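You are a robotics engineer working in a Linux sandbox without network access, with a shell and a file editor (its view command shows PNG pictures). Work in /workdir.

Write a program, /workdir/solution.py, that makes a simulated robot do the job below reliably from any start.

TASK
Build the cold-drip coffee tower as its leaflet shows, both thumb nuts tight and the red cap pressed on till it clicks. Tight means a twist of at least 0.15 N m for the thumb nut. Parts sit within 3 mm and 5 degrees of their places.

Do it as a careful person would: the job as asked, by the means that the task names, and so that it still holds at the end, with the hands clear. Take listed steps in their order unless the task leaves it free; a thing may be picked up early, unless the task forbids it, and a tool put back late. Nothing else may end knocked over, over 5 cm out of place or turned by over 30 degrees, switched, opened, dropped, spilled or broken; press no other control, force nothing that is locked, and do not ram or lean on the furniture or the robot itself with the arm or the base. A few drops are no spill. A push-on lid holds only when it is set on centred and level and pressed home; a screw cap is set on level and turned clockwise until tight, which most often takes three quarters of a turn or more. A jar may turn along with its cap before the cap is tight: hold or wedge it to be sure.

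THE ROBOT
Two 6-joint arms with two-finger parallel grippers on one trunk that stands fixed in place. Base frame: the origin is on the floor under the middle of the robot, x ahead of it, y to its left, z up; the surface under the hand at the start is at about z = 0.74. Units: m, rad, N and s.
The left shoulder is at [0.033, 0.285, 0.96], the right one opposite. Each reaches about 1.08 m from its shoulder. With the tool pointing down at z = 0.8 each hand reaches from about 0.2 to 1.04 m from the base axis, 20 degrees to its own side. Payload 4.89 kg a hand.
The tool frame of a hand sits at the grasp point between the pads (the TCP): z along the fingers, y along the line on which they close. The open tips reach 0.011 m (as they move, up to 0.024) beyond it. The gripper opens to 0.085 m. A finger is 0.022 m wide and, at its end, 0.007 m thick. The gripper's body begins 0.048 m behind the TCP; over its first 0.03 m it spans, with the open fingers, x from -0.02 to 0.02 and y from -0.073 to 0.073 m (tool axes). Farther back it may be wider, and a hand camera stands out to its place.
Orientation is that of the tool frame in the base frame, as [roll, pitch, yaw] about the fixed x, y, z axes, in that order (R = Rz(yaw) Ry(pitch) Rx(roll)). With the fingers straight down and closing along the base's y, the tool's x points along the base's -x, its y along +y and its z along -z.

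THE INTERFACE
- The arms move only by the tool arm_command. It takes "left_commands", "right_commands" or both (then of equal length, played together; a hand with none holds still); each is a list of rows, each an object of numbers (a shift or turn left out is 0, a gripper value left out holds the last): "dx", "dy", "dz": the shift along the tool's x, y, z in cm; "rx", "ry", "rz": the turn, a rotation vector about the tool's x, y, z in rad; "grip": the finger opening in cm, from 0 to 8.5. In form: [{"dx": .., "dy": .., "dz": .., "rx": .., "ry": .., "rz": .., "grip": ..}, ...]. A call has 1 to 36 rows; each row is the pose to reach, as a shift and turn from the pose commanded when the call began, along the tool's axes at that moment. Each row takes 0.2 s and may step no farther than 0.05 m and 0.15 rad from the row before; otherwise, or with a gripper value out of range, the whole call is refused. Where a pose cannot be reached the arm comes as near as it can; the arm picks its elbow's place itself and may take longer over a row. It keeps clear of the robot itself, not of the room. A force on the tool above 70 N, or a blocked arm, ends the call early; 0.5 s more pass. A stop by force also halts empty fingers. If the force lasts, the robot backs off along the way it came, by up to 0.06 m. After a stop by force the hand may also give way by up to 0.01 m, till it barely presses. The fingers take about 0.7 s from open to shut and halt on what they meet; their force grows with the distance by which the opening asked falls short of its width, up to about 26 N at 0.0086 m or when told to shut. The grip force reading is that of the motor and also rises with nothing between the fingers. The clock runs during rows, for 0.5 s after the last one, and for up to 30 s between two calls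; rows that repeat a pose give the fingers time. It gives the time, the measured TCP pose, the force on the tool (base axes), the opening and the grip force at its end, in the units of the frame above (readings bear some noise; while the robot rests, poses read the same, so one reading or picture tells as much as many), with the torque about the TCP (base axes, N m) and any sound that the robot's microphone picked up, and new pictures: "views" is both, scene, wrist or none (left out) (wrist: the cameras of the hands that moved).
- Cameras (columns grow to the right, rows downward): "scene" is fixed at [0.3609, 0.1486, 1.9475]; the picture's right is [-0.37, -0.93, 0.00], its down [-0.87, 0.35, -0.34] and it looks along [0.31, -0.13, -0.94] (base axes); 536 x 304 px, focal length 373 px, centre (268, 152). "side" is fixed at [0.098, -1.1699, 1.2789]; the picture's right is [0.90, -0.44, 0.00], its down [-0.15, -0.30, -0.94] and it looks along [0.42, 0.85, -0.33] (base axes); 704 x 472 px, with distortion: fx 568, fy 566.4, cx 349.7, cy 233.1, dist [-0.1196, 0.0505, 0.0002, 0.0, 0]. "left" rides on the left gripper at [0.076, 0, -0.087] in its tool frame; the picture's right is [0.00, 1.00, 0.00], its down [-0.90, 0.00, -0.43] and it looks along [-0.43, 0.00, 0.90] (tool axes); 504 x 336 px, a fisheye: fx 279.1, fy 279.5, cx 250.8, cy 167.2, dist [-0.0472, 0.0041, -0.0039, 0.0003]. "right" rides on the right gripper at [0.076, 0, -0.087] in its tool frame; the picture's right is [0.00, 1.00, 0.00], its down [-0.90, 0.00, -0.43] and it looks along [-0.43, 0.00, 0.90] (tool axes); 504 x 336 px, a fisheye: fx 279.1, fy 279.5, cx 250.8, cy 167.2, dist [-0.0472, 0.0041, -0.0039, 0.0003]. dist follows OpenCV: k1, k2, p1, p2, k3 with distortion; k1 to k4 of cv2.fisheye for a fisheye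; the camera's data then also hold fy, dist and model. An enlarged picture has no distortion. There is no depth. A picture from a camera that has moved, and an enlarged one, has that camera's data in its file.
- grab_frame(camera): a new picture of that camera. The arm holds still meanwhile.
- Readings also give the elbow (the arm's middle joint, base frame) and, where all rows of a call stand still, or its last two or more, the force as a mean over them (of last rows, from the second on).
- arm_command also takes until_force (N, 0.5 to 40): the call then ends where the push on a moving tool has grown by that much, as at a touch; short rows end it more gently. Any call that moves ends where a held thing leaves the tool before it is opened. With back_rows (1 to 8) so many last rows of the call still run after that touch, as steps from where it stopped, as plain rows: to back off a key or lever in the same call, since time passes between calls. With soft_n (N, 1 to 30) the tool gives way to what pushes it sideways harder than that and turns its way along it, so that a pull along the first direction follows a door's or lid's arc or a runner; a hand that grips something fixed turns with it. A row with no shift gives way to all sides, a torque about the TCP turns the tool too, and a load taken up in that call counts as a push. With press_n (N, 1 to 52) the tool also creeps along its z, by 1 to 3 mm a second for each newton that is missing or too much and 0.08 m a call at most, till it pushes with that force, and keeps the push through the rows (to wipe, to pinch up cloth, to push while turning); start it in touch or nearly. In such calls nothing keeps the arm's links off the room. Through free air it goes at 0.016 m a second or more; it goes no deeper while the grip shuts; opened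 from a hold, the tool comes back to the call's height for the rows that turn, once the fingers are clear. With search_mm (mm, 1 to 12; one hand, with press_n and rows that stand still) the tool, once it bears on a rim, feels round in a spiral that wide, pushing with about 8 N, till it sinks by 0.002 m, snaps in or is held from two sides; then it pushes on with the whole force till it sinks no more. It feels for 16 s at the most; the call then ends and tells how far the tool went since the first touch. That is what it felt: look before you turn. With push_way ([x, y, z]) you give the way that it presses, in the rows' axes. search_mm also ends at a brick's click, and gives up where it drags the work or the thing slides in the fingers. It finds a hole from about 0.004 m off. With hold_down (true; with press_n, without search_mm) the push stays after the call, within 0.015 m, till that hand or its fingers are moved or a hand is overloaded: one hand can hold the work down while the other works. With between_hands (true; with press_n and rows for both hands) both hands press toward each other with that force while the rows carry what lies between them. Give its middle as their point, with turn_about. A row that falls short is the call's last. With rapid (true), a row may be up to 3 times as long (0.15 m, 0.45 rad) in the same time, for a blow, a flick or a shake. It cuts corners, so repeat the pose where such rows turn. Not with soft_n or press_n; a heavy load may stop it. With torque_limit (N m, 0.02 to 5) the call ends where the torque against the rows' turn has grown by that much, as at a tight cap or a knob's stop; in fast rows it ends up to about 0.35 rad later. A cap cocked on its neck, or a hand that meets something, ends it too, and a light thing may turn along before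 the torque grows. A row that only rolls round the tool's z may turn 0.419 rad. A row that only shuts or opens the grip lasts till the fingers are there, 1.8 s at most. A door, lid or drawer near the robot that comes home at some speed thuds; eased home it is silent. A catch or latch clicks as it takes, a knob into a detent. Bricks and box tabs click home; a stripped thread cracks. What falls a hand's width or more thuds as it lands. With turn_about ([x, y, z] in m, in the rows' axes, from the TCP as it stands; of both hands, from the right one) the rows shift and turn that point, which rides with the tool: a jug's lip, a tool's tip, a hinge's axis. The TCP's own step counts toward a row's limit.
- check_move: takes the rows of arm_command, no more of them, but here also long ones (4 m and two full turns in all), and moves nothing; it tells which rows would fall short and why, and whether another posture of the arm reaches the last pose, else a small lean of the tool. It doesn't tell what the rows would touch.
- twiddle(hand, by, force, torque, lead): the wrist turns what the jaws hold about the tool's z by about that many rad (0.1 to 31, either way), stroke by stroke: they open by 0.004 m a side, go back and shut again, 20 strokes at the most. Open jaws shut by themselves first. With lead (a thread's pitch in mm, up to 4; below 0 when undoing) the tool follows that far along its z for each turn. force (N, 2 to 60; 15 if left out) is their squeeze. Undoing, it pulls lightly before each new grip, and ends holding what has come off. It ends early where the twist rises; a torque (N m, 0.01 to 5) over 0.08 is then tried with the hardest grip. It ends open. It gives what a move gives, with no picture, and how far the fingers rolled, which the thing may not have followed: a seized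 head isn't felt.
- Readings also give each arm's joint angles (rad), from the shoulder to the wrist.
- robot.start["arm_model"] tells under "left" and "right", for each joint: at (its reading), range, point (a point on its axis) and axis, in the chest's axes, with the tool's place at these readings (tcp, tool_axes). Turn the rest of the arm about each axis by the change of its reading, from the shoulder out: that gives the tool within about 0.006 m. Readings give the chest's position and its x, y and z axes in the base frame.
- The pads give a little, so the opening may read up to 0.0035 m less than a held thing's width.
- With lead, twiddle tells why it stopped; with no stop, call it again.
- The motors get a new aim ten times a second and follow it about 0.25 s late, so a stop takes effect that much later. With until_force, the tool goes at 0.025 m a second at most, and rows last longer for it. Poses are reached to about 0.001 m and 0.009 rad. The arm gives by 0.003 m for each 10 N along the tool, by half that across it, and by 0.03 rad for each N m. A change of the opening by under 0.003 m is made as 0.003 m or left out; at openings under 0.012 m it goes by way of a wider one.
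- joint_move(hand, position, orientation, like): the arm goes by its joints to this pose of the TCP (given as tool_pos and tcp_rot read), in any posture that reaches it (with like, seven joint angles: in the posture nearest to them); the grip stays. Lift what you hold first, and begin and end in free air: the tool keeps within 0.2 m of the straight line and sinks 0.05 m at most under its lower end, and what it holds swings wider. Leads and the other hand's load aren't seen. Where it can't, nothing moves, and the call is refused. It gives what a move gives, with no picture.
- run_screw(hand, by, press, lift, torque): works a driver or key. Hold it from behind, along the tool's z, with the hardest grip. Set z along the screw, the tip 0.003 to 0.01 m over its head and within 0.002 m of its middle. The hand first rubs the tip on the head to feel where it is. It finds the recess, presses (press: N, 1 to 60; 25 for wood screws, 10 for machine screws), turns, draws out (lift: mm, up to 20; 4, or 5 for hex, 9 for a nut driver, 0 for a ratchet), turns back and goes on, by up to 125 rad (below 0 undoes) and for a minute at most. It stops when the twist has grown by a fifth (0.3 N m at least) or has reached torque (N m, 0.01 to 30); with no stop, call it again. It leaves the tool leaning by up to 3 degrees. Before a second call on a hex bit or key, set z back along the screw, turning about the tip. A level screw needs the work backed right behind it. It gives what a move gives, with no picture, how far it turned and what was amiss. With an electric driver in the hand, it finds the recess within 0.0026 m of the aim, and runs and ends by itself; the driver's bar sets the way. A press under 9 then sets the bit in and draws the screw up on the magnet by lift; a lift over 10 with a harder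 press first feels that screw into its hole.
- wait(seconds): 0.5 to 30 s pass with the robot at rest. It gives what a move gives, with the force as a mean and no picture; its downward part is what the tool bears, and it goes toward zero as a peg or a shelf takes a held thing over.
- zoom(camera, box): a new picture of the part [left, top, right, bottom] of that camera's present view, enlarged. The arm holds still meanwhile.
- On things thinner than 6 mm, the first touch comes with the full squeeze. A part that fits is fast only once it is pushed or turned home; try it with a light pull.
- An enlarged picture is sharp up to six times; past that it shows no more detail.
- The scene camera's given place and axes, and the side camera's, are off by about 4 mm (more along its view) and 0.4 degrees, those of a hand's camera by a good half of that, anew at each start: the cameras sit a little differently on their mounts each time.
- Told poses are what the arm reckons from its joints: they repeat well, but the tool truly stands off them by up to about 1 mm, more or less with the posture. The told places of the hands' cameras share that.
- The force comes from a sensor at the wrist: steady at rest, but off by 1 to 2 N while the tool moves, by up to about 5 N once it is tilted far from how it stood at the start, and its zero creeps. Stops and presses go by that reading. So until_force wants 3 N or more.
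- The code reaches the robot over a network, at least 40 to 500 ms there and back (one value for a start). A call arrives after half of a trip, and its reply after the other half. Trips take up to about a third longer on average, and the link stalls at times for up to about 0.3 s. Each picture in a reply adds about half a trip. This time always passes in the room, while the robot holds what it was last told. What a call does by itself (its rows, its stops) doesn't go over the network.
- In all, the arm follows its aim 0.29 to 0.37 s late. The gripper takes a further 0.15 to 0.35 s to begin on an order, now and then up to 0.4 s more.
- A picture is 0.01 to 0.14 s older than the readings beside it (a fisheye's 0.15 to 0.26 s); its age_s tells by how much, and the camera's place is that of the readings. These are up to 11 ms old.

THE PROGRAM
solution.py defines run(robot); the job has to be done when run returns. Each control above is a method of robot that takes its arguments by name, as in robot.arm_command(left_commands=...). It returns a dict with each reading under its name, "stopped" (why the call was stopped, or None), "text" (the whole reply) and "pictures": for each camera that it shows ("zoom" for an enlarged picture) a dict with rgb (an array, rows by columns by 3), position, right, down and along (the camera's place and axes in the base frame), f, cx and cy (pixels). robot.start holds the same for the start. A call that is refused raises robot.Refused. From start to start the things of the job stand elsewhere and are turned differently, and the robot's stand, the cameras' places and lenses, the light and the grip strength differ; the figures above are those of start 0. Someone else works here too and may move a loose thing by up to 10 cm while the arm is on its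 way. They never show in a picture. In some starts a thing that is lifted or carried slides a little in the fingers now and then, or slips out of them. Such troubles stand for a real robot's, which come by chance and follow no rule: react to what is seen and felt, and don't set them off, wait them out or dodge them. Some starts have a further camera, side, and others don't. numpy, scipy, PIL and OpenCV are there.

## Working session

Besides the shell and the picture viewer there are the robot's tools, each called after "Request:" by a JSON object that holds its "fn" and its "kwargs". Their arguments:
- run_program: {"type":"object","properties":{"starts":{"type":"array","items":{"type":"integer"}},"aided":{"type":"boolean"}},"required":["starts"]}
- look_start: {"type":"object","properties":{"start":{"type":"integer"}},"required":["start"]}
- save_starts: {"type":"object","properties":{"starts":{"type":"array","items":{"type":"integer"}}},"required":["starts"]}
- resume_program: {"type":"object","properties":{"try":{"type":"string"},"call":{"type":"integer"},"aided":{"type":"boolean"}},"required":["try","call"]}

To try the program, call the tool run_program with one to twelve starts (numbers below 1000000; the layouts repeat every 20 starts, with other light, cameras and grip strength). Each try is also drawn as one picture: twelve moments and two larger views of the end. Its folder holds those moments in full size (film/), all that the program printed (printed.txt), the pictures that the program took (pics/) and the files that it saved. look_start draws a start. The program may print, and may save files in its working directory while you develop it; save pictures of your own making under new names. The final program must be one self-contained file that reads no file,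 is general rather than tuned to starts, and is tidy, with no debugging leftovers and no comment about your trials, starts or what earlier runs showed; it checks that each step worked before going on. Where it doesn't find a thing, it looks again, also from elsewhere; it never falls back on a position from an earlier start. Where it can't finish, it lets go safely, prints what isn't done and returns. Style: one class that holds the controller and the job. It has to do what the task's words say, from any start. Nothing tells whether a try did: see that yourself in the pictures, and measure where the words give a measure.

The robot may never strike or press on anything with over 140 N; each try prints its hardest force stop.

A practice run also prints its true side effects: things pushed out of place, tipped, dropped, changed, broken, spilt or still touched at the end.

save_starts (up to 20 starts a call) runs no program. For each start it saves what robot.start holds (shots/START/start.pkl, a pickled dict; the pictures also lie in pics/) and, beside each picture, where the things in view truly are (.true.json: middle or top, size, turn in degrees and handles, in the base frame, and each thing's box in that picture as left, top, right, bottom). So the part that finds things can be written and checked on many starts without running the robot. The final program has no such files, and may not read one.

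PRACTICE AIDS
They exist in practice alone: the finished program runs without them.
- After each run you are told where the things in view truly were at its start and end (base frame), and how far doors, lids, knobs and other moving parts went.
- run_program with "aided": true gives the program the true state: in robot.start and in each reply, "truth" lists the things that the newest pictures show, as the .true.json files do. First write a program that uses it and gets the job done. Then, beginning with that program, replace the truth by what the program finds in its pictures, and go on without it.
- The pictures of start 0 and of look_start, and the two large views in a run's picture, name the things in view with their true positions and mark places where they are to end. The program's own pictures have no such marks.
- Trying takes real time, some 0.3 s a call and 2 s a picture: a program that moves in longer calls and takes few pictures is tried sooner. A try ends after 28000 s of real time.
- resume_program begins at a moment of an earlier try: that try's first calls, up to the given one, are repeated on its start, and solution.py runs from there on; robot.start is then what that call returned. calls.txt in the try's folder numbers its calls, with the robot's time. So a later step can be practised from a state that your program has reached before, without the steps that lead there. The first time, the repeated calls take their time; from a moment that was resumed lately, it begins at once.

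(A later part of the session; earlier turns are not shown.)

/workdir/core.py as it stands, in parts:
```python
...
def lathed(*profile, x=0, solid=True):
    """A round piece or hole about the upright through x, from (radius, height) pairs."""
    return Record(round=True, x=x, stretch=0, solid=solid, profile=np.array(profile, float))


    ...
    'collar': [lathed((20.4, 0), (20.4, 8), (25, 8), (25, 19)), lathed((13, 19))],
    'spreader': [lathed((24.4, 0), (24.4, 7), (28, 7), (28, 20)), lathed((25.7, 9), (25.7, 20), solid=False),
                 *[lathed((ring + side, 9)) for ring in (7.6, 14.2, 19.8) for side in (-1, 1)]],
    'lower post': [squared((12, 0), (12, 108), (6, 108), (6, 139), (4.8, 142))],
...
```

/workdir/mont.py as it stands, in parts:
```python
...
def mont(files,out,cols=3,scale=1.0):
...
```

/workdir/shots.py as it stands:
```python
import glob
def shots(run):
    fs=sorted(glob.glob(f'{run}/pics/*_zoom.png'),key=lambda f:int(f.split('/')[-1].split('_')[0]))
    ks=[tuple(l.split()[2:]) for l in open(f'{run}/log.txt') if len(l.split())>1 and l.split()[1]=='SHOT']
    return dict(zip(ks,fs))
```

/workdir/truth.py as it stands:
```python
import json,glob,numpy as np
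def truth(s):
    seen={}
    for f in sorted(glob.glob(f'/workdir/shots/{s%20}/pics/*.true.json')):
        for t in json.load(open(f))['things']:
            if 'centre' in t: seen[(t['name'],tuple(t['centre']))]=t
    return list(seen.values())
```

```bash
cd /workdir && sed -n 420,570p core.py
```

```text
            motion, offsets, strengths = map(np.vstack, zip(*found))
            change = best_slide(motion, strengths, reach) if stage < 2 else np.zeros(6)
            drift = difference(thing.pose, expected)
            for blur in np.geomspace(max(width / 8, 2), 0.8, 10):
                weights = strengths * np.exp(-0.5 * ((offsets - (motion @ change)[:, None]) / blur) ** 2)
                total = weights.sum(1)
                trust = motion.T * (total / (total + 0.25) * 30 / len(total))
                targets = (weights * offsets).sum(1) / (total + 1e-9)
                change = np.linalg.solve(trust @ motion + np.diag(stiffness), trust @ targets - stiffness * drift)
            thing.pose = nudged(thing.pose, change)
            reach /= 3
        near = abs(offsets - (motion @ change)[:, None]) < 1.3
        return float(np.minimum((strengths * near).max(1) / 0.4, 1).mean())

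    # ---- Finding things ----

    def chart(self, views):
        """The edges of the pictures as they would lie on the table, seen from above."""
        layers = []
        for view in views:
            camera = self.camera(view)
            corner = camera[:2, 3] - 0.42
            plane = np.array([[0, MM, corner[0]], [MM, 0, corner[1]], [0, 0, TABLE], [0, 0, 1]])
            mapping = view.lens @ np.linalg.inv(camera)[:3] @ plane
            flat, seen = (cv2.warpPerspective(image, mapping, (840, 840), flags=cv2.WARP_INVERSE_MAP | cv2.INTER_LINEAR)
                          for image in (view.image, np.ones(view.image.shape[:2], np.float32)))
            seen = cv2.erode(seen, np.ones((7, 7))) > 0.99
            dx, dy = cv2.Sobel(flat, -1, 0, 1), cv2.Sobel(flat, -1, 1, 0)
            power = (dx * dx + dy * dy).sum(2)
            weight = seen / (power + 12 * np.median(power[seen]) + 1e-4)
            layer = np.dstack([(dx * dx - dy * dy).sum(2) * weight, 2 * (dx * dy).sum(2) * weight, seen])
            layers.append((camera[:3, 3], cv2.GaussianBlur(layer.astype(np.float32), (0, 0), 1.0)))
        return Record(views=views, layers=layers, spectra={})

    def spectrum(self, chart, level):
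        """The spectrum of all the pictures' edges, taken to lie this many cells above the table."""
        if level not in chart.spectra:
            total = 0
            for eye, layer in chart.layers:
                grow = (eye[2] - TABLE) / (eye[2] - TABLE - level * CELL)
                start = ((CORNER - eye[:2]) * grow + 0.42) / MM
                mapping = np.array([[grow * CELL / MM, 0, start[1]], [0, grow * CELL / MM, start[0]]])
                total = total + cv2.warpAffine(layer, mapping, CELLS[::-1], flags=cv2.WARP_INVERSE_MAP | cv2.INTER_LINEAR)
            chart.spectra[level] = fft.fft2((total[..., 0] + 1j * total[..., 1]) / np.maximum(total[..., 2], 1))
        return chart.spectra[level]

    def guesses(self, chart, kind, rests, count):
        """The poses at which a shape's edges best match the chart, from its resting poses."""
        best, choice = np.zeros(CELLS), np.zeros(CELLS, int)
        for number, rest in enumerate(rests):
            points, ways = outline(SHAPES[kind], np.linalg.inv(rest)[:3, 2] * 2000 + [0.1, 0, 0], 1.0)
            points, ways = carried(rest, points), ways @ rest[:3, :3].T
            cells = np.rint((points - [0, 0, TABLE]) / CELL).astype(int)
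            cells[:, 2] = cells[:, 2] // 2 * 2
            normals = (ways[:, 1] - 1j * ways[:, 0]) ** 2
            total = 0
            for level in np.unique(cells[abs(normals) > 0.5, 2]):
                stencil, here = np.zeros(CELLS, np.complex64), cells[:, 2] == level
                np.add.at(stencil, tuple(cells[here, :2].T), normals[here])
                total = total + self.spectrum(chart, level) * fft.fft2(stencil).conj()
            match = fft.ifft2(total).real / abs(normals).sum()
            choice[match > best] = number
            best = np.maximum(best, match)
        peaks = np.argwhere(best == ndimage.maximum_filter(best, 9))
        peaks = peaks[np.argsort(-best[tuple(peaks.T)])[:count]]
        return [(best[tuple(peak)], shift(*(CORNER + peak * CELL)) @ rests[choice[tuple(peak)]]) for peak in peaks]

    def heights(self, things):
        """A map of how high these things stand."""
        heights = np.full(CELLS, TABLE, np.float32)
        for thing in things:
            points = carried(thing.pose, surface(thing.kind, 1.4))
            np.maximum.at(heights, cells_of(points), points[:, 2].astype(np.float32))
        return heights

    def colour(self, views, thing):
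        """The thing's colour as in COLOURS, or None if no picture shows it."""
        points, found = carried(thing.pose, surface(thing.kind, 5)), []
        for view in views:
            pixels = np.rint(self.project(view, points)).astype(int)
            pixels = pixels[((pixels >= 0) & (pixels < view.image.shape[1::-1])).all(1)]
            if len(pixels) > 0.3 * len(points):
                red, green, blue = np.median(view.image[pixels[:, 1], pixels[:, 0]], 0)
                found.append([red - green, blue - green, (red + green + blue) / 3 - view.white]
                             - self.tints[view.hand])
        return np.median(found, 0) if found else None

    def find(self, chart, kind):
        """The best match for a kind of thing where nothing else stands, or None."""
        taken = self.heights([thing for thing in self.things if thing.kind != 'tray']) > TABLE
        shelf = 'shelf' in kind
        rests = [shift(z=TABLE + (0.009 if shelf else 0.003)) @ turn(z=heading)
                 for heading in headings(kind, 2 if shelf else 8)]
        ranked = []
        for match, pose in self.guesses(chart, kind, rests, 30):
            thing = Record(kind=kind, pose=pose, step=None)
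            colour = self.colour(chart.views, thing)
            if colour is not None and taken[cells_of(carried(pose, surface(kind, 5)))].mean() < 0.25:
                unlike = np.sum(((colour - COLOURS[kind]) / [0.06, 0.06, 0.2]) ** 2)
                ranked.append((match / (1 + unlike / 8) ** 2, thing))
        ranked.sort(key=lambda entry: -entry[0])
        tilts = [(0, 0), (0.2, 0), (-0.2, 0), (0, 0.1), (0, -0.1)] if shelf else [(0, 0)]
        best = None
        for match, guess in ranked[:4]:
            for tilt in tilts if match > 0.5 * ranked[0][0] else ():
                thing = Record(kind=kind, pose=guess.pose @ turn(*tilt), step=None)
                thing.quality = self.fit(thing, self.showing(chart.views, thing), 0.007, (0.004, 0.06))
                thing.score = match ** 0.5 * thing.quality ** 2
                if best is None or thing.score > best.score:
                    best = thing
        return best

    def showing(self, views, thing):
        """The pictures that the thing lies in."""
        points = carried(thing.pose, surface(thing.kind, 10))
        return [view for view in views if (abs(self.project(view, points) / view.image.shape[1::-1] - 0.5)
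                                           < 0.5).all(1).mean() > 0.15]

    def find_trays(self, chart):
        """Finds the two trays, whose colour also tells each camera's tint."""
        rests = [shift(z=TABLE) @ turn(z=heading) for heading in headings('tray', 2)]
        guesses = [pose for _, pose in self.guesses(chart, 'tray', rests, 30)]
        other = next(pose for pose in guesses if abs(pose[1, 3] - guesses[0][1, 3]) > 0.3)
        for hand, pose in zip(SIDES, sorted((guesses[0], other), key=lambda pose: -pose[1, 3])):
            tray = Record(kind='tray', pose=pose, step=None)
            self.fit(tray, self.showing(chart.views, tray), 0.005, (0.0002, 0.001))
            self.things.append(tray)
            self.tints[hand] += self.colour([view for view in chart.views if view.hand == hand], tray)

    def solve_mount(self, hand, views, base):
        """Finds how the hand's camera truly sits, from pictures of the base; gives the misfit."""
        marks = np.array([(x, y, 0.022) for x in (-0.08, 0, 0.08) for y in (-0.05, 0.05)])
        seen = []
        for view in views:
            alone = Record(kind='base', pose=base.pose)
            if self.fit(alone, [view], 0.014, (0.005, 0.02)) < 0.5:
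                return np.inf
            seen.append(carried(np.linalg.inv(self.camera(view)) @ alone.pose, marks))

        def misfit(values):
            mount, pose = nudged(np.eye(4), values[:6]), nudged(base.pose, values[6:])
            rays = [carried(np.linalg.inv(view.told @ mount) @ pose, marks) for view in views]
            errors = [(a[:, :2] / a[:, 2:] - b[:, :2] / b[:, 2:]) * a[:, 2:] / 0.0004 for a, b in zip(rays, seen)]
            return np.r_[np.ravel(errors), values / np.r_[[0.003] * 3, [0.005] * 3, 1, 1, 1e-5, 1e-4, 1e-4, 1]]

        best = optimize.least_squares(misfit, np.zeros(12), x_scale=0.001)
        self.mounts[hand], base.pose = nudged(np.eye(4), best.x[:6]), nudged(base.pose, best.x[6:])
        return 0.0004 * np.sqrt(np.mean(best.fun[:-12] ** 2))
```

```bash
cd /workdir && cat off.py t4.py && cat tail_collect.py && cat dims2.py && cat mont.py && cat dump.py
```

```text
import json,time,sys,numpy as np
from PIL import Image
from core import *
from shots import shots
from truth import truth
np.set_printoptions(precision=2,suppress=True,linewidth=200)
NAMES={'drip tower base':'base','small carafe':'carafe','drip collar':'collar','amber grounds glass':'amber glass','stone filter':'filter','drip spreader':'spreader','blue water glass':'blue glass','drip valve':'valve','tank lid':'lid','thumb nut':'nut'}
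def bot(cls=TowerBuilder): return cls(Record(start={}))
def loadview(b,hand,f,opening=0.085):
    c=json.load(open(f[:-4]+'.json')); c['rgb']=np.array(Image.open(f).convert('RGB'))
    told=shift(*c['position']); told[:3,:3]=Rotation.from_matrix(np.array([c['right'],c['down'],c['along']]).T).as_matrix()
    T=told@np.linalg.inv(CAMERA)
    b.readings.update({hand+'_tool_pos':T[:3,3],hand+'_tcp_rot':Rotation.from_matrix(T[:3,:3]).as_euler('xyz'),hand+'_grip_width':opening})
    v=b.view(hand,c); v.rgb=c['rgb']; return v
def true_things(s):
    return [Record(kind=NAMES.get(t['name'],t['name']),pose=shift(*t['centre'][:2],t['centre'][2]-t['size'][2]/2)@turn(z=np.radians(t['yaw'])),tilt=t['tilt']) for t in truth(s)]
def overlay(b,v,things,k=2,col=(0,255,0)):
    im=cv2.resize(v.rgb,None,fx=k,fy=k,interpolation=cv2.INTER_CUBIC)
    for t in things:
        eye=b.camera(v)[:3,3]; P,_=b.visible(t,eye,v.tool,v.opening,max(.8,7*np.linalg.norm(t.pose[:3,3]-eye)/v.lens[0,0]/MM))
        if len(P):
            for u in np.clip(b.project(v,P),-50,2000): cv2.circle(im,tuple(int(x) for x in((u+.5)*k-.5)*16),14,col,-1,cv2.LINE_AA,4)
    return im
from off import *
def prep(s):
    b=bot(); S=shots(f'runs/010_start{s}'); V=[loadview(b,k[0],f) for k,f in S.items() if k[1]=='survey']
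    base=Record(kind='base',pose=b.guesses(b.chart(V),'base',[shift(z=TABLE)@turn(z=y) for y in headings('base',2)],1)[0][1],step=None)
    for h in SIDES: b.solve_mount(h,[loadview(b,h,f) for k,f in S.items() if k[1]=='cal' and k[0]==h],base)
    b.things.append(base); ch=b.chart(V); b.find_trays(ch); return b,ch
if __name__=='__main__':
  for s in map(int,sys.argv[1:]):
    t0=time.time(); b,ch=prep(s); T=true_things(s); out=[]
    for kind in COLOURS:
        for n in range(2 if kind in('nut','lower post','upper post') else 1):
            t=b.find(ch,kind)
            if t is None: out.append(kind+' NONE'); continue
            b.things.append(t); H=surface(kind,5)[:,2].max()/2; c=carried(t.pose,np.array([[0,0,H]]))[0]
            d=min((c-(x.pose[:3,3]+[0,0,H]) for x in T if x.kind==kind),key=np.linalg.norm,default=np.zeros(3))*1e3
            out.append(f"{kind[:5]} {t.score:.2f}/{t.quality:.2f} {d[0]:.0f},{d[1]:.0f},{d[2]:.0f} t{np.degrees(np.arccos(t.pose[2,2])):.0f}")
    print(s,round(time.time()-t0),' | '.join(out))


def run(robot):
    import time
    t0=time.time(); b=TowerBuilder(robot); f=open('log.txt','w')
    T={t['name']:t for t in robot.start['truth']}
    def go(h,P,g=None):
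        s=b.glide(h,b.line(h,P),g); print('go',h,s,np.round(difference(b.tool(h),P),4),np.round(arm_state(h,b.tool(h)),3),b.readings[h+'_joint angles'][-1],file=f)
    for h,s in SIDES.items(): go(h,hand_pose([.45,s*.45,1.1],0),0.085)
    B=T['drip tower base']; c=np.array(B['centre']); BP=shift(c[0],c[1],TABLE)@turn(z=np.radians(B['yaw']))
    for h,s in SIDES.items():
        for i in range(4):
            y=0.075+s*(0.475-0.15*i)
            go(h,hand_pose([(0.66,0.76)[i%2],y,1.08],s*np.pi/2))
            for j in range(2): b.enlarge(h,[56+196*j,0,252+196*j,196]); print(0,'SHOT',h,'survey',i,j,file=f)
        out=np.arctan2(c[1]-0.42*s,c[0]-0.06)
        for i,(z,roll) in enumerate(((1.0,0),(0.88,0),(0.88,2.1),(0.88,-2.1))):
            for lean in np.arange(0,0.8,0.1):
                P=hand_pose([c[0],c[1],0.77],out,lean)@shift(z=0.77-z)@turn(z=roll)
                if reachable(h,P): break
            go(h,P); b.look(h,carried(BP,surface(SHAPES['base'],20))); print(0,'SHOT',h,'cal',i,file=f)
        go(h,hand_pose([.45,s*.45,1.1],0))
    print(round(time.time()-t0))
from off import *
import core
def dimfit(b,kind,obs,fixed=(),iters=3,width=5,free_pose=True):
    """obs: list of (view, thing); adjusts radii/heights of SHAPES[kind]"""
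    sh=SHAPES[kind]
    for it in range(iters):
        names=sorted({('r',i,r) for i,p in enumerate(sh) for r,z in p.profile}|{('z',0,z) for p in sh for r,z in p.profile})
        n=len(names); H=np.zeros((n,n)); g=np.zeros(n); sup={}
        for bb,v,t in obs:
            keep={}
            orig=bb.project
            def spy(view,P):
                keep['P']=P; return orig(view,P)
            bb.project=spy; e=bb.edges(v,t,width); del bb.project
            if e is None: continue
            J,off,wt=e; P=keep['P']-[0,0,1e-4]; loc=carried(np.linalg.inv(t.pose),P)/MM; gl=J[:,:3]@t.pose[:3,:3]*MM
            D=np.zeros((len(P),n)); lab=[]
            for a,q in enumerate(loc):
                best=None
                for i,p in enumerate(sh):
                    w=q[:2]-[p.x,0]; ext=abs(w)-[p.stretch,0]
                    r=np.hypot(*w) if p.round else ext.max(); rad=w/r if p.round else np.sign(w)*(ext>ext.max()-1e-3)
                    pr=p.profile
                    for j in range(len(pr)):
                        k=min(j+1,len(pr)-1); d=pr[k]-pr[j]; u=np.clip(((r,q[2])-pr[j])@d/(d@d+1e-9),0,1); dist=np.hypot(*(pr[j]+u*d-(r,q[2])))
                        if best is None or dist<best[0]-1e-6: best=(dist,i,j,k,u,rad)
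                _,i,j,k,u,rad=best
                for m,f in((j,1-u),(k,u)):
                    D[a,names.index(('r',i,sh[i].profile[m,0]))]+=f*gl[a,:2]@rad; D[a,names.index(('z',0,sh[i].profile[m,1]))]+=f*gl[a,2]
                lab.append((i,j if u<1e-3 else k if u>1-1e-3 else j+.5))
            blur=[2.5,1.5,1.0,1.0,1.0][it]; w=wt*np.exp(-.5*(off/blur)**2); tot=w.sum(1); y=(w*off).sum(1)/(tot+1e-9); c=tot/(tot+.25)*30/len(y)
            for l,x in zip(lab,np.minimum((wt*(abs(off)<1.3)).max(1)/.4,1)): sup.setdefault(l,[]).append(x)
            A=np.c_[D,J]; M=(A.T*c)@A; r=(A.T*c)@y; M[n:,n:]+=np.diag(np.array([.002,.002,t.zs,t.ts,t.ts,.02])**-2.)
            Ki=np.linalg.inv(M[n:,n:]); H+=M[:n,:n]-M[:n,n:]@Ki@M[n:,:n]; g+=r[:n]-M[:n,n:]@Ki@r[n:]
        d=np.linalg.solve(H+np.diag([1e8 if (nm[0],nm[2]) in fixed else 2 for nm in names]),g)*(1.5 if it<iters-1 else 1)
        new={nm:round(nm[2]+x,2) for nm,x in zip(names,d)}
        for i,p in enumerate(sh): p.profile=np.array([(new['r',i,r],new['z',0,z]) for r,z in p.profile])
        qs=[bb.fit(t,[v],.0015,(t.zs,t.ts)) for bb,v,t in obs]
    print(kind,[p.profile.tolist() for p in sh],'q',round(np.mean(qs),2)); print('   support',{k:round(float(np.mean(x)),2) for k,x in sorted(sup.items())})
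import sys,glob
from PIL import Image, ImageDraw
def mont(files,out,cols=3,scale=1.0):
    ims=[Image.open(f).convert('RGB') for f in files]
    w=max(i.size[0] for i in ims);h=max(i.size[1] for i in ims)
    W=Image.new('RGB',(w*cols,h*((len(ims)+cols-1)//cols)))
    for k,(i,f) in enumerate(zip(ims,files)):
        ImageDraw.Draw(i).text((3,3),f.split('/')[-1],fill=(255,255,0))
        W.paste(i,((k%cols)*w,(k//cols)*h))
    if scale!=1: W=W.resize((int(W.size[0]*scale),int(W.size[1]*scale)),Image.LANCZOS)
    W.save(out)
if __name__=='__main__':
    mont(sys.argv[4:],sys.argv[1],int(sys.argv[2]),float(sys.argv[3]))
import json,glob,sys
for s in range(20):
    seen=[]
    for f in sorted(glob.glob(f'shots/{s}/pics/*.true.json')):
        for t in json.load(open(f))['things']:
            k=(t['name'],tuple(t.get('centre',t.get('top',[]))))
            if k not in [x[0] for x in seen]: seen.append((k,t))
    print('==',s)
    for k,t in sorted(seen,key=lambda x:x[0]):
        if len(sys.argv)>1 and s not in map(int,sys.argv[1:]): continue
        print('  ',t['name'],t.get('centre'),t['size'],t['yaw'],t['tilt'],t['foot_top_z'],{a:b for a,b in t.items() if a not in ('name','centre','size','yaw','tilt','foot_top_z','box')} or '')
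```

View /workdir/start0/pics/000_scene.png

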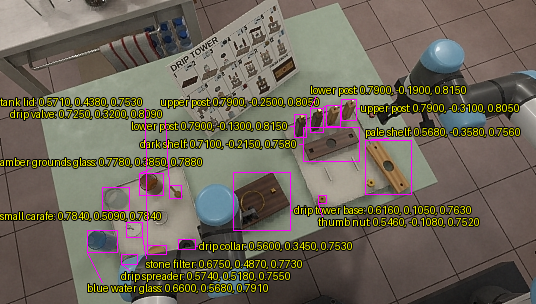

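```bash
cd /workdir && python - <<'E'
s=open('core.py').read()
s=s.replace("""lathed((25.7, 9), (25.7, 20), solid=False),
                 *[lathed((ring + side, 9)) for ring in (7.6, 14.2, 19.8) for side in (-1, 1)]],""","""lathed((25.4, 10), (25.4, 20), solid=False),
                 *[lathed((ring + side, 10)) for ring in (7, 13.1, 19.2) for side in (-0.9, 0.9)]],""")
open('core.py','w').write(s)
E
(python t4.py 0 4 1 8 13 > /tmp/a.txt &  python t4.py 15 18 5 6 10 > /tmp/b.txt; wait); sleep 3; cat /tmp/a.txt /tmp/b.txt
```

```text
0 12 pale  0.63/0.91 -1,-0,1 t14 | dark  0.59/0.94 -0,1,2 t1 | blue  0.66/0.97 1,1,2 t1 | amber 0.50/0.86 0,1,1 t1 | lid 0.57/0.88 0,1,3 t1 | colla 0.62/0.91 0,2,2 t1 | sprea 0.58/0.92 0,2,1 t1 | lower 0.48/0.94 -0,1,2 t0 | lower 0.44/0.94 -0,1,2 t0 | upper 0.63/0.96 -0,1,2 t0 | upper 0.61/0.97 -0,1,2 t0 | cap 0.59/1.00 0,0,0 t4 | valve 0.64/0.95 0,1,0 t1 | nut 0.60/0.88 -9,-173,1 t2 | nut 0.52/0.83 -0,0,0 t1 | filte 0.63/0.90 0,1,1 t0 | caraf 0.24/0.70 1,1,1 t1
4 12 pale  0.47/0.87 2,0,1 t1 | dark  0.45/0.87 2,0,1 t8 | blue  0.50/0.88 1,-0,1 t0 | amber 0.56/0.91 0,-1,2 t0 | lid 0.43/0.76 1,-1,2 t0 | colla 0.70/0.93 0,-1,3 t0 | sprea 0.51/0.87 1,-1,1 t1 | lower 0.44/0.93 2,0,1 t0 | lower 0.44/0.94 2,1,1 t0 | upper 0.56/0.96 2,1,1 t0 | upper 0.53/0.94 2,1,2 t0 | cap 0.66/0.96 0,0,0 t1 | valve 0.45/0.84 0,-1,2 t0 | nut 0.40/0.73 -190,-180,-1 t2 | nut 0.25/0.70 2,0,2 t1 | filte 0.56/0.87 0,-1,2 t0 | caraf 0.18/0.60 0,-0,1 t0
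1 11 pale  0.51/0.83 1,1,1 t1 | dark  0.50/0.88 1,0,1 t1 | blue  0.56/0.90 1,0,2 t0 | amber 0.69/0.94 1,-1,1 t0 | lid 0.61/0.87 1,0,3 t3 | colla 0.56/0.85 0,0,2 t1 | sprea 0.52/0.92 0,-0,2 t1 | lower 0.39/0.89 1,1,2 t0 | lower 0.36/0.85 0,1,2 t0 | upper 0.45/0.87 1,1,1 t0 | upper 0.41/0.87 0,1,2 t0 | cap 0.58/0.88 0,0,0 t2 | valve 0.46/0.77 1,-1,1 t0 | nut 0.30/0.62 -6,-90,-1 t3 | nut 0.29/0.63 1,1,1 t2 | filte 0.60/0.87 0,-0,1 t0 | caraf 0.31/0.69 1,-0,0 t1
8 12 pale  0.46/0.78 -1,1,1 t2 | dark  0.56/0.94 -0,1,2 t1 | blue  0.60/0.95 2,0,1 t0 | amber 0.58/0.88 1,-1,2 t0 | lid 0.43/0.74 1,0,2 t1 | colla 0.59/0.86 1,1,2 t3 | sprea 0.49/0.87 1,1,-0 t3 | lower 0.42/0.90 -1,1,2 t0 | lower 0.38/0.93 -1,1,3 t0 | upper 0.56/0.94 -0,1,1 t0 | upper 0.54/0.94 -0,1,1 t0 | cap 0.66/0.92 0,0,0 t1 | valve 0.47/0.81 2,-0,-1 t0 | nut 0.46/0.80 -1,1,1 t3 | nut 0.39/0.90 202,-272,-3 t4 | filte 0.65/0.90 1,-0,0 t0 | caraf 0.28/0.68 1,-1,1 t0
13 12 pale  0.41/0.81 1,1,-0 t1 | dark  0.43/0.89 1,1,1 t2 | blue  0.58/0.91 1,-1,1 t0 | amber 0.42/0.94 1,-2,2 t0 | lid 0.51/0.83 0,-3,1 t1 | colla 0.60/0.89 1,-2,1 t1 | sprea 0.51/0.86 -0,-2,-1 t1 | lower 0.40/0.86 1,0,2 t0 | lower 0.26/0.90 1,1,2 t0 | upper 0.56/0.99 1,1,2 t0 | upper 0.47/0.94 1,0,1 t0 | cap 0.49/0.90 0,0,0 t2 | valve 0.62/0.90 0,-1,-0 t0 | nut 0.42/0.80 3,-95,2 t2 | nut 0.27/0.66 1,1,1 t2 | filte 0.64/0.93 1,-1,0 t0 | caraf 0.18/0.62 1,-0,1 t1
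15 12 pale  0.56/0.84 1,1,1 t7 | dark  0.64/0.95 2,1,1 t1 | blue  0.55/0.92 -0,-1,1 t0 | amber 0.56/0.90 0,-0,0 t0 | lid 0.52/0.83 -0,-0,1 t0 | colla 0.69/0.96 -0,-0,1 t1 | sprea 0.56/0.89 0,-0,1 t1 | lower 0.50/0.98 1,1,3 t0 | lower 0.36/0.96 1,1,3 t0 | upper 0.48/0.94 2,1,2 t0 | upper 0.47/0.96 1,1,3 t0 | cap 0.63/0.90 0,0,0 t0 | valve 0.42/0.79 0,-1,1 t0 | nut 0.64/0.91 0,1,1 t3 | nut 0.31/0.88 132,-290,-2 t2 | filte 0.54/0.86 0,0,1 t0 | caraf 0.22/0.72 1,0,1 t1
18 12 pale  0.45/0.79 -1,-0,-2 t1 | dark  0.43/0.81 -0,-0,1 t2 | blue  0.67/0.98 -1,2,1 t0 | amber 0.57/0.94 -0,2,1 t0 | lid 0.43/0.75 -0,1,2 t3 | colla 0.65/0.90 0,2,2 t1 | sprea 0.53/0.86 -1,2,0 t1 | lower 0.40/0.87 -0,1,1 t0 | lower 0.35/0.87 -0,1,1 t0 | upper 0.55/0.92 -0,1,2 t0 | upper 0.47/0.92 -0,1,2 t0 | cap 0.73/0.98 0,0,0 t1 | valve 0.54/0.86 -0,2,1 t1 | nut 0.29/0.72 297,-30,-4 t1 | nut 0.24/0.57 -1,1,-0 t2 | filte 0.59/0.87 -0,2,1 t1 | caraf 0.29/0.69 -0,2,1 t1
5 11 pale  0.41/0.81 2,-2,-4 t1 | dark  0.50/0.86 3,-2,-4 t4 | blue  0.56/0.96 0,-1,2 t0 | amber 0.65/0.94 0,-1,1 t0 | lid 0.64/0.90 -0,-1,2 t1 | colla 0.77/0.97 0,-1,2 t1 | sprea 0.66/0.93 -0,-1,0 t1 | lower 0.60/0.96 2,-2,-4 t0 | lower 0.37/0.85 2,-2,-3 t0 | upper 0.54/0.94 2,-2,-3 t0 | upper 0.50/0.93 2,-2,-4 t0 | cap 0.64/0.96 0,0,0 t0 | valve 0.54/0.89 -0,-2,2 t0 | nut 0.34/0.77 -15,-147,-5 t2 | nut 0.22/0.58 2,-1,-4 t3 | filte 0.65/0.92 1,-1,1 t0 | caraf 0.23/0.67 1,-1,1 t1
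6 11 pale  0.59/0.88 2,-1,1 t14 | dark  0.52/0.89 1,0,0 t1 | blue  0.46/0.95 0,-1,1 t0 | amber 0.56/0.91 1,-1,0 t0 | lid 0.41/0.78 -0,-2,2 t1 | colla 0.60/0.89 -1,-1,0 t1 | sprea 0.43/0.93 -1,-1,-1 t1 | lower 0.49/0.98 1,0,3 t0 | lower 0.42/0.95 1,-0,2 t0 | upper 0.53/0.88 1,0,2 t0 | upper 0.55/0.95 1,-0,2 t0 | cap 0.64/0.93 0,0,0 t1 | valve 0.55/0.87 -0,-2,-0 t0 | nut 0.52/0.80 95,-217,-3 t2 | nut 0.44/0.76 1,1,-0 t2 | filte 0.50/0.83 0,-1,1 t1 | caraf 0.19/0.64 1,-1,-0 t0
10 11 pale  0.47/0.83 1,0,1 t2 | dark  0.45/0.88 1,-1,1 t1 | blue  0.50/0.85 1,-1,-2 t0 | amber 0.41/0.79 -1,-2,2 t0 | lid 0.44/0.75 -0,-0,-1 t1 | colla 0.60/0.89 -0,-1,2 t1 | sprea 0.51/0.82 0,2,-3 t2 | lower 0.47/0.95 1,-1,1 t0 | lower 0.45/0.93 1,-1,1 t0 | upper 0.46/0.87 1,-1,1 t0 | upper 0.40/0.84 0,-1,1 t0 | cap 0.28/0.84 0,0,0 t2 | valve 0.49/0.81 -0,-1,2 t0 | nut 0.23/0.65 10,-247,-3 t1 | nut 0.20/0.64 1,1,-2 t1 | filte 0.68/0.92 -1,1,-1 t1 | caraf 0.18/0.61 2,1,-3 t1
numpy/_core/fromnumeric.py:3860: RuntimeWarning: Mean of empty slice.
  return _methods._mean(a, axis=axis, dtype=dtype,
numpy/_core/_methods.py:144: RuntimeWarning: invalid value encountered in scalar divide
  ret = ret.dtype.type(ret / rcount)
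```

```bash
cd /workdir && ls runs && ls runs/010_start0 && head -20 runs/010_start0/calls.txt && ls pics | head -30
```

```text
002_start0
003_start0
004_start2
005_start2
006_start2
007_start2
007_start3
008_start0
008_start2
009_start0
009_start1
009_start10
009_start15
009_start16
009_start2
009_start3
009_start4
009_start5
009_start6
009_start7
009_start8
010_start0
010_start1
010_start10
010_start13
010_start15
010_start18
010_start4
010_start5
010_start6
010_start8
calls.txt
film
film.png
log.txt
pics
printed.txt
solution.py
1 2.8 s arm_command
2 5.3 s arm_command
3 9.1 s arm_command
4 9.3 s zoom
5 9.6 s zoom
6 11.9 s arm_command
7 12.1 s zoom
8 12.4 s zoom
9 14.7 s arm_command
10 14.9 s zoom
11 15.2 s zoom
12 17.5 s arm_command
13 17.6 s zoom
14 17.9 s zoom
15 22.7 s arm_command
16 22.9 s zoom
17 25.0 s arm_command
18 25.2 s zoom
19 29.9 s arm_command
20 30.1 s zoom
a.png
b.png
leaf.png
m.png
m2.png
m3.png
scenes0.png
scenes1.png
```

View /workdir/pics/leaf.png

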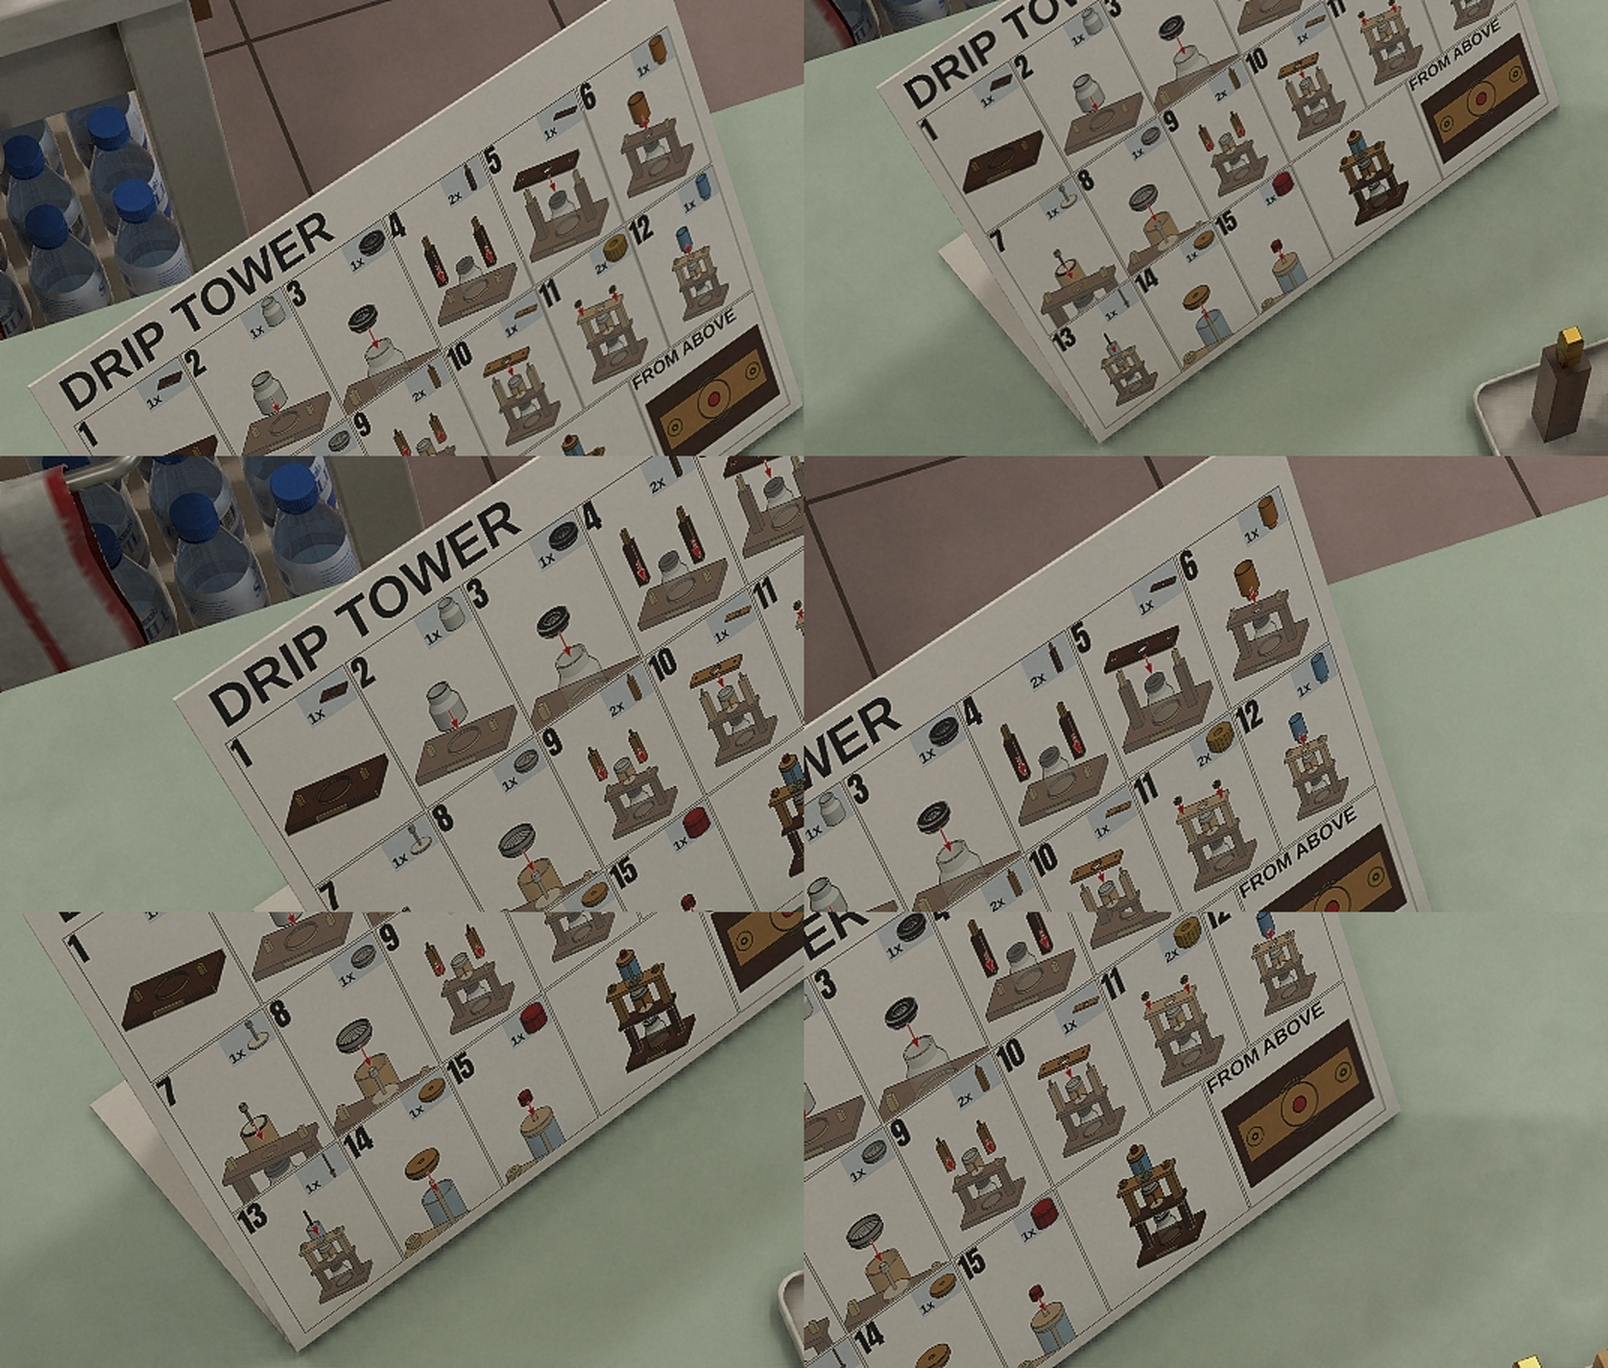

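```bash
cd /workdir && python - <<'E'
from shots import shots
for r in ('runs/008_start2','runs/008_start0'):
    print({k:v.split('/')[-1] for k,v in shots(r).items()})
E
python dump.py 0 | head -22
```

```text
{('collar', 'above'): '006_zoom.png', ('collar', 'oblique'): '008_zoom.png', ('collar', 'own'): '020_zoom.png', ('collar', 'side'): '021_zoom.png', ('collar', 'under'): '023_zoom.png', ('spreader', 'above'): '033_zoom.png', ('spreader', 'oblique'): '035_zoom.png', ('spreader', 'own'): '047_zoom.png', ('spreader', 'side'): '048_zoom.png', ('spreader', 'under'): '050_zoom.png', ('lid', 'above'): '061_zoom.png', ('lid', 'oblique'): '063_zoom.png', ('lid', 'own'): '075_zoom.png', ('lid', 'side'): '076_zoom.png', ('lid', 'under'): '078_zoom.png', ('blue', 'above'): '089_zoom.png', ('blue', 'oblique'): '091_zoom.png', ('blue', 'own'): '102_zoom.png', ('blue', 'side'): '103_zoom.png', ('blue', 'under'): '105_zoom.png', ('amber', 'above'): '114_zoom.png', ('amber', 'oblique'): '117_zoom.png', ('amber', 'own'): '127_zoom.png', ('amber', 'side'): '128_zoom.png', ('amber', 'under'): '130_zoom.png', ('carafe', 'above'): '140_zoom.png', ('carafe', 'oblique'): '142_zoom.png', ('carafe', 'own'): '152_zoom.png', ('carafe', 'side'): '153_zoom.png', ('carafe', 'under'): '156_zoom.png', ('valve', 'above'): '165_zoom.png', ('valve', 'oblique'): '167_zoom.png', ('valve', 'own'): '177_zoom.png', ('valve', 'side'): '178_zoom.png', ('valve', 'under'): '180_zoom.png', ('filter', 'above'): '189_zoom.png', ('filter', 'oblique'): '191_zoom.png', ('filter', 'own'): '201_zoom.png', ('filter', 'side'): '202_zoom.png', ('filter', 'under'): '204_zoom.png'}
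{('lower', 'above'): '006_zoom.png', ('lower', 'oblique'): '008_zoom.png', ('lower', 'own'): '020_zoom.png', ('lower', 'side'): '021_zoom.png', ('lower', 'under'): '023_zoom.png', ('upper', 'above'): '033_zoom.png', ('upper', 'oblique'): '036_zoom.png', ('upper', 'own'): '047_zoom.png', ('upper', 'side'): '048_zoom.png', ('upper', 'under'): '050_zoom.png', ('nut', 'above'): '061_zoom.png', ('nut', 'oblique'): '063_zoom.png', ('nut', 'own'): '074_zoom.png', ('nut', 'side'): '075_zoom.png', ('nut', 'under'): '078_zoom.png', ('dark', 'above'): '088_zoom.png', ('dark', 'oblique'): '090_zoom.png', ('dark', 'own'): '102_zoom.png', ('dark', 'side'): '103_zoom.png', ('dark', 'under'): '105_zoom.png'}
== 0
   amber grounds glass [0.778, 0.385, 0.788] [0.056, 0.056, 0.088] -90.0 0 [0.744, 0.832] 
   blue water glass [0.66, 0.568, 0.791] [0.056, 0.056, 0.102] -95.0 0 [0.74, 0.842] 
   dark shelf [0.71, -0.215, 0.758] [0.184, 0.058, 0.012] -90.0 0 [0.752, 0.764] 
   drip collar [0.56, 0.345, 0.753] [0.05, 0.05, 0.019] -90.0 0 [0.744, 0.763] 
   drip spreader [0.574, 0.518, 0.755] [0.056, 0.056, 0.02] -88.0 2 [0.744, 0.766] 
   drip tower base [0.616, 0.105, 0.763] [0.21, 0.124, 0.046] -84.0 0 [0.74, 0.786] 
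   drip valve [0.725, 0.32, 0.809] [0.022, 0.022, 0.13] -90.0 0 [0.744, 0.874] 
   lower post [0.79, -0.19, 0.815] [0.024, 0.024, 0.142] -90.0 0 [0.744, 0.886] 
   lower post [0.79, -0.13, 0.815] [0.024, 0.024, 0.142] -90.0 0 [0.744, 0.886] 
   pale shelf [0.568, -0.358, 0.756] [0.184, 0.058, 0.012] 9.0 14 [0.74, 0.773] 
   small carafe [0.784, 0.509, 0.784] [0.066, 0.066, 0.08] 71.0 0 [0.744, 0.824] 
   stone filter [0.675, 0.487, 0.773] [0.048, 0.048, 0.058] -90.0 0 [0.744, 0.802] 
   tank lid [0.571, 0.438, 0.753] [0.058, 0.058, 0.018] -88.0 0 [0.744, 0.762] 
   thumb nut [0.546, -0.108, 0.752] [0.026, 0.026, 0.016] 104.0 0 [0.744, 0.76] 
   upper post [0.79, -0.31, 0.805] [0.024, 0.024, 0.123] -90.0 0 [0.744, 0.867] 
   upper post [0.79, -0.25, 0.805] [0.024, 0.024, 0.123] -90.0 0 [0.744, 0.867] 
== 1
== 2
== 3
== 4
== 5
```

```bash
cd /workdir && python - <<'E'
from shots import shots
from mont import mont
fs=[]
for s in (0,6,15):
    S=shots(f'runs/010_start{s}')
    fs+=[S[k] for k in S if k[0]=='right' and k[1]=='survey' and k[2] in('1','2',1,2)]
print(len(fs)); mont(fs,'pics/a.png',4,0.75)
from truth import truth
for s in range(20):
    print(s,[(t['name'][:4],t['tilt'],t['foot_top_z']) for t in truth(s) if 'shelf' in t['name'] or 'nut' in t['name']])
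E
```

```text
12
0 [('dark', 0, [0.752, 0.764]), ('pale', 14, [0.74, 0.773]), ('thum', 0, [0.744, 0.76])]
1 [('dark', 1, [0.752, 0.766]), ('pale', 0, [0.752, 0.764]), ('thum', 0, [0.744, 0.76])]
2 [('dark', 0, [0.752, 0.764]), ('pale', 0, [0.752, 0.764]), ('thum', 0, [0.744, 0.76])]
3 [('dark', 0, [0.752, 0.764]), ('pale', 0, [0.752, 0.764]), ('thum', 0, [0.744, 0.76])]
4 [('dark', 7, [0.74, 0.776]), ('pale', 0, [0.752, 0.764]), ('thum', 0, [0.744, 0.76])]
5 [('dark', 3, [0.75, 0.767]), ('pale', 0, [0.752, 0.764]), ('thum', 0, [0.744, 0.76])]
6 [('dark', 0, [0.752, 0.765]), ('pale', 14, [0.74, 0.766]), ('thum', 0, [0.744, 0.76])]
7 [('dark', 0, [0.74, 0.752]), ('pale', 0, [0.752, 0.764]), ('thum', 0, [0.744, 0.76])]
8 [('dark', 0, [0.752, 0.764]), ('pale', 0, [0.752, 0.764]), ('thum', 0, [0.744, 0.76])]
9 [('dark', 0, [0.752, 0.765]), ('pale', 0, [0.752, 0.764]), ('thum', 0, [0.744, 0.76])]
10 [('dark', 0, [0.752, 0.764]), ('pale', 0, [0.752, 0.764]), ('thum', 0, [0.744, 0.76])]
11 [('dark', 1, [0.751, 0.765]), ('pale', 0, [0.752, 0.765]), ('thum', 0, [0.744, 0.76])]
12 [('dark', 0, [0.752, 0.764]), ('pale', 0, [0.752, 0.764]), ('thum', 0, [0.744, 0.76])]
13 [('dark', 0, [0.752, 0.764]), ('pale', 0, [0.752, 0.764]), ('thum', 0, [0.744, 0.76])]
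14 [('dark', 0, [0.752, 0.764]), ('pale', 0, [0.752, 0.764]), ('thum', 0, [0.744, 0.76])]
15 [('dark', 0, [0.752, 0.764]), ('pale', 7, [0.74, 0.774]), ('thum', 0, [0.744, 0.76])]
16 [('dark', 0, [0.74, 0.752]), ('pale', 0, [0.752, 0.764]), ('thum', 0, [0.744, 0.76])]
17 [('dark', 0, [0.752, 0.764]), ('pale', 0, [0.74, 0.752]), ('thum', 0, [0.744, 0.76])]
18 [('dark', 0, [0.752, 0.764]), ('pale', 0, [0.752, 0.765]), ('thum', 0, [0.744, 0.76])]
19 [('dark', 0, [0.752, 0.764]), ('pale', 0, [0.752, 0.764]), ('thum', 0, [0.744, 0.76])]
```

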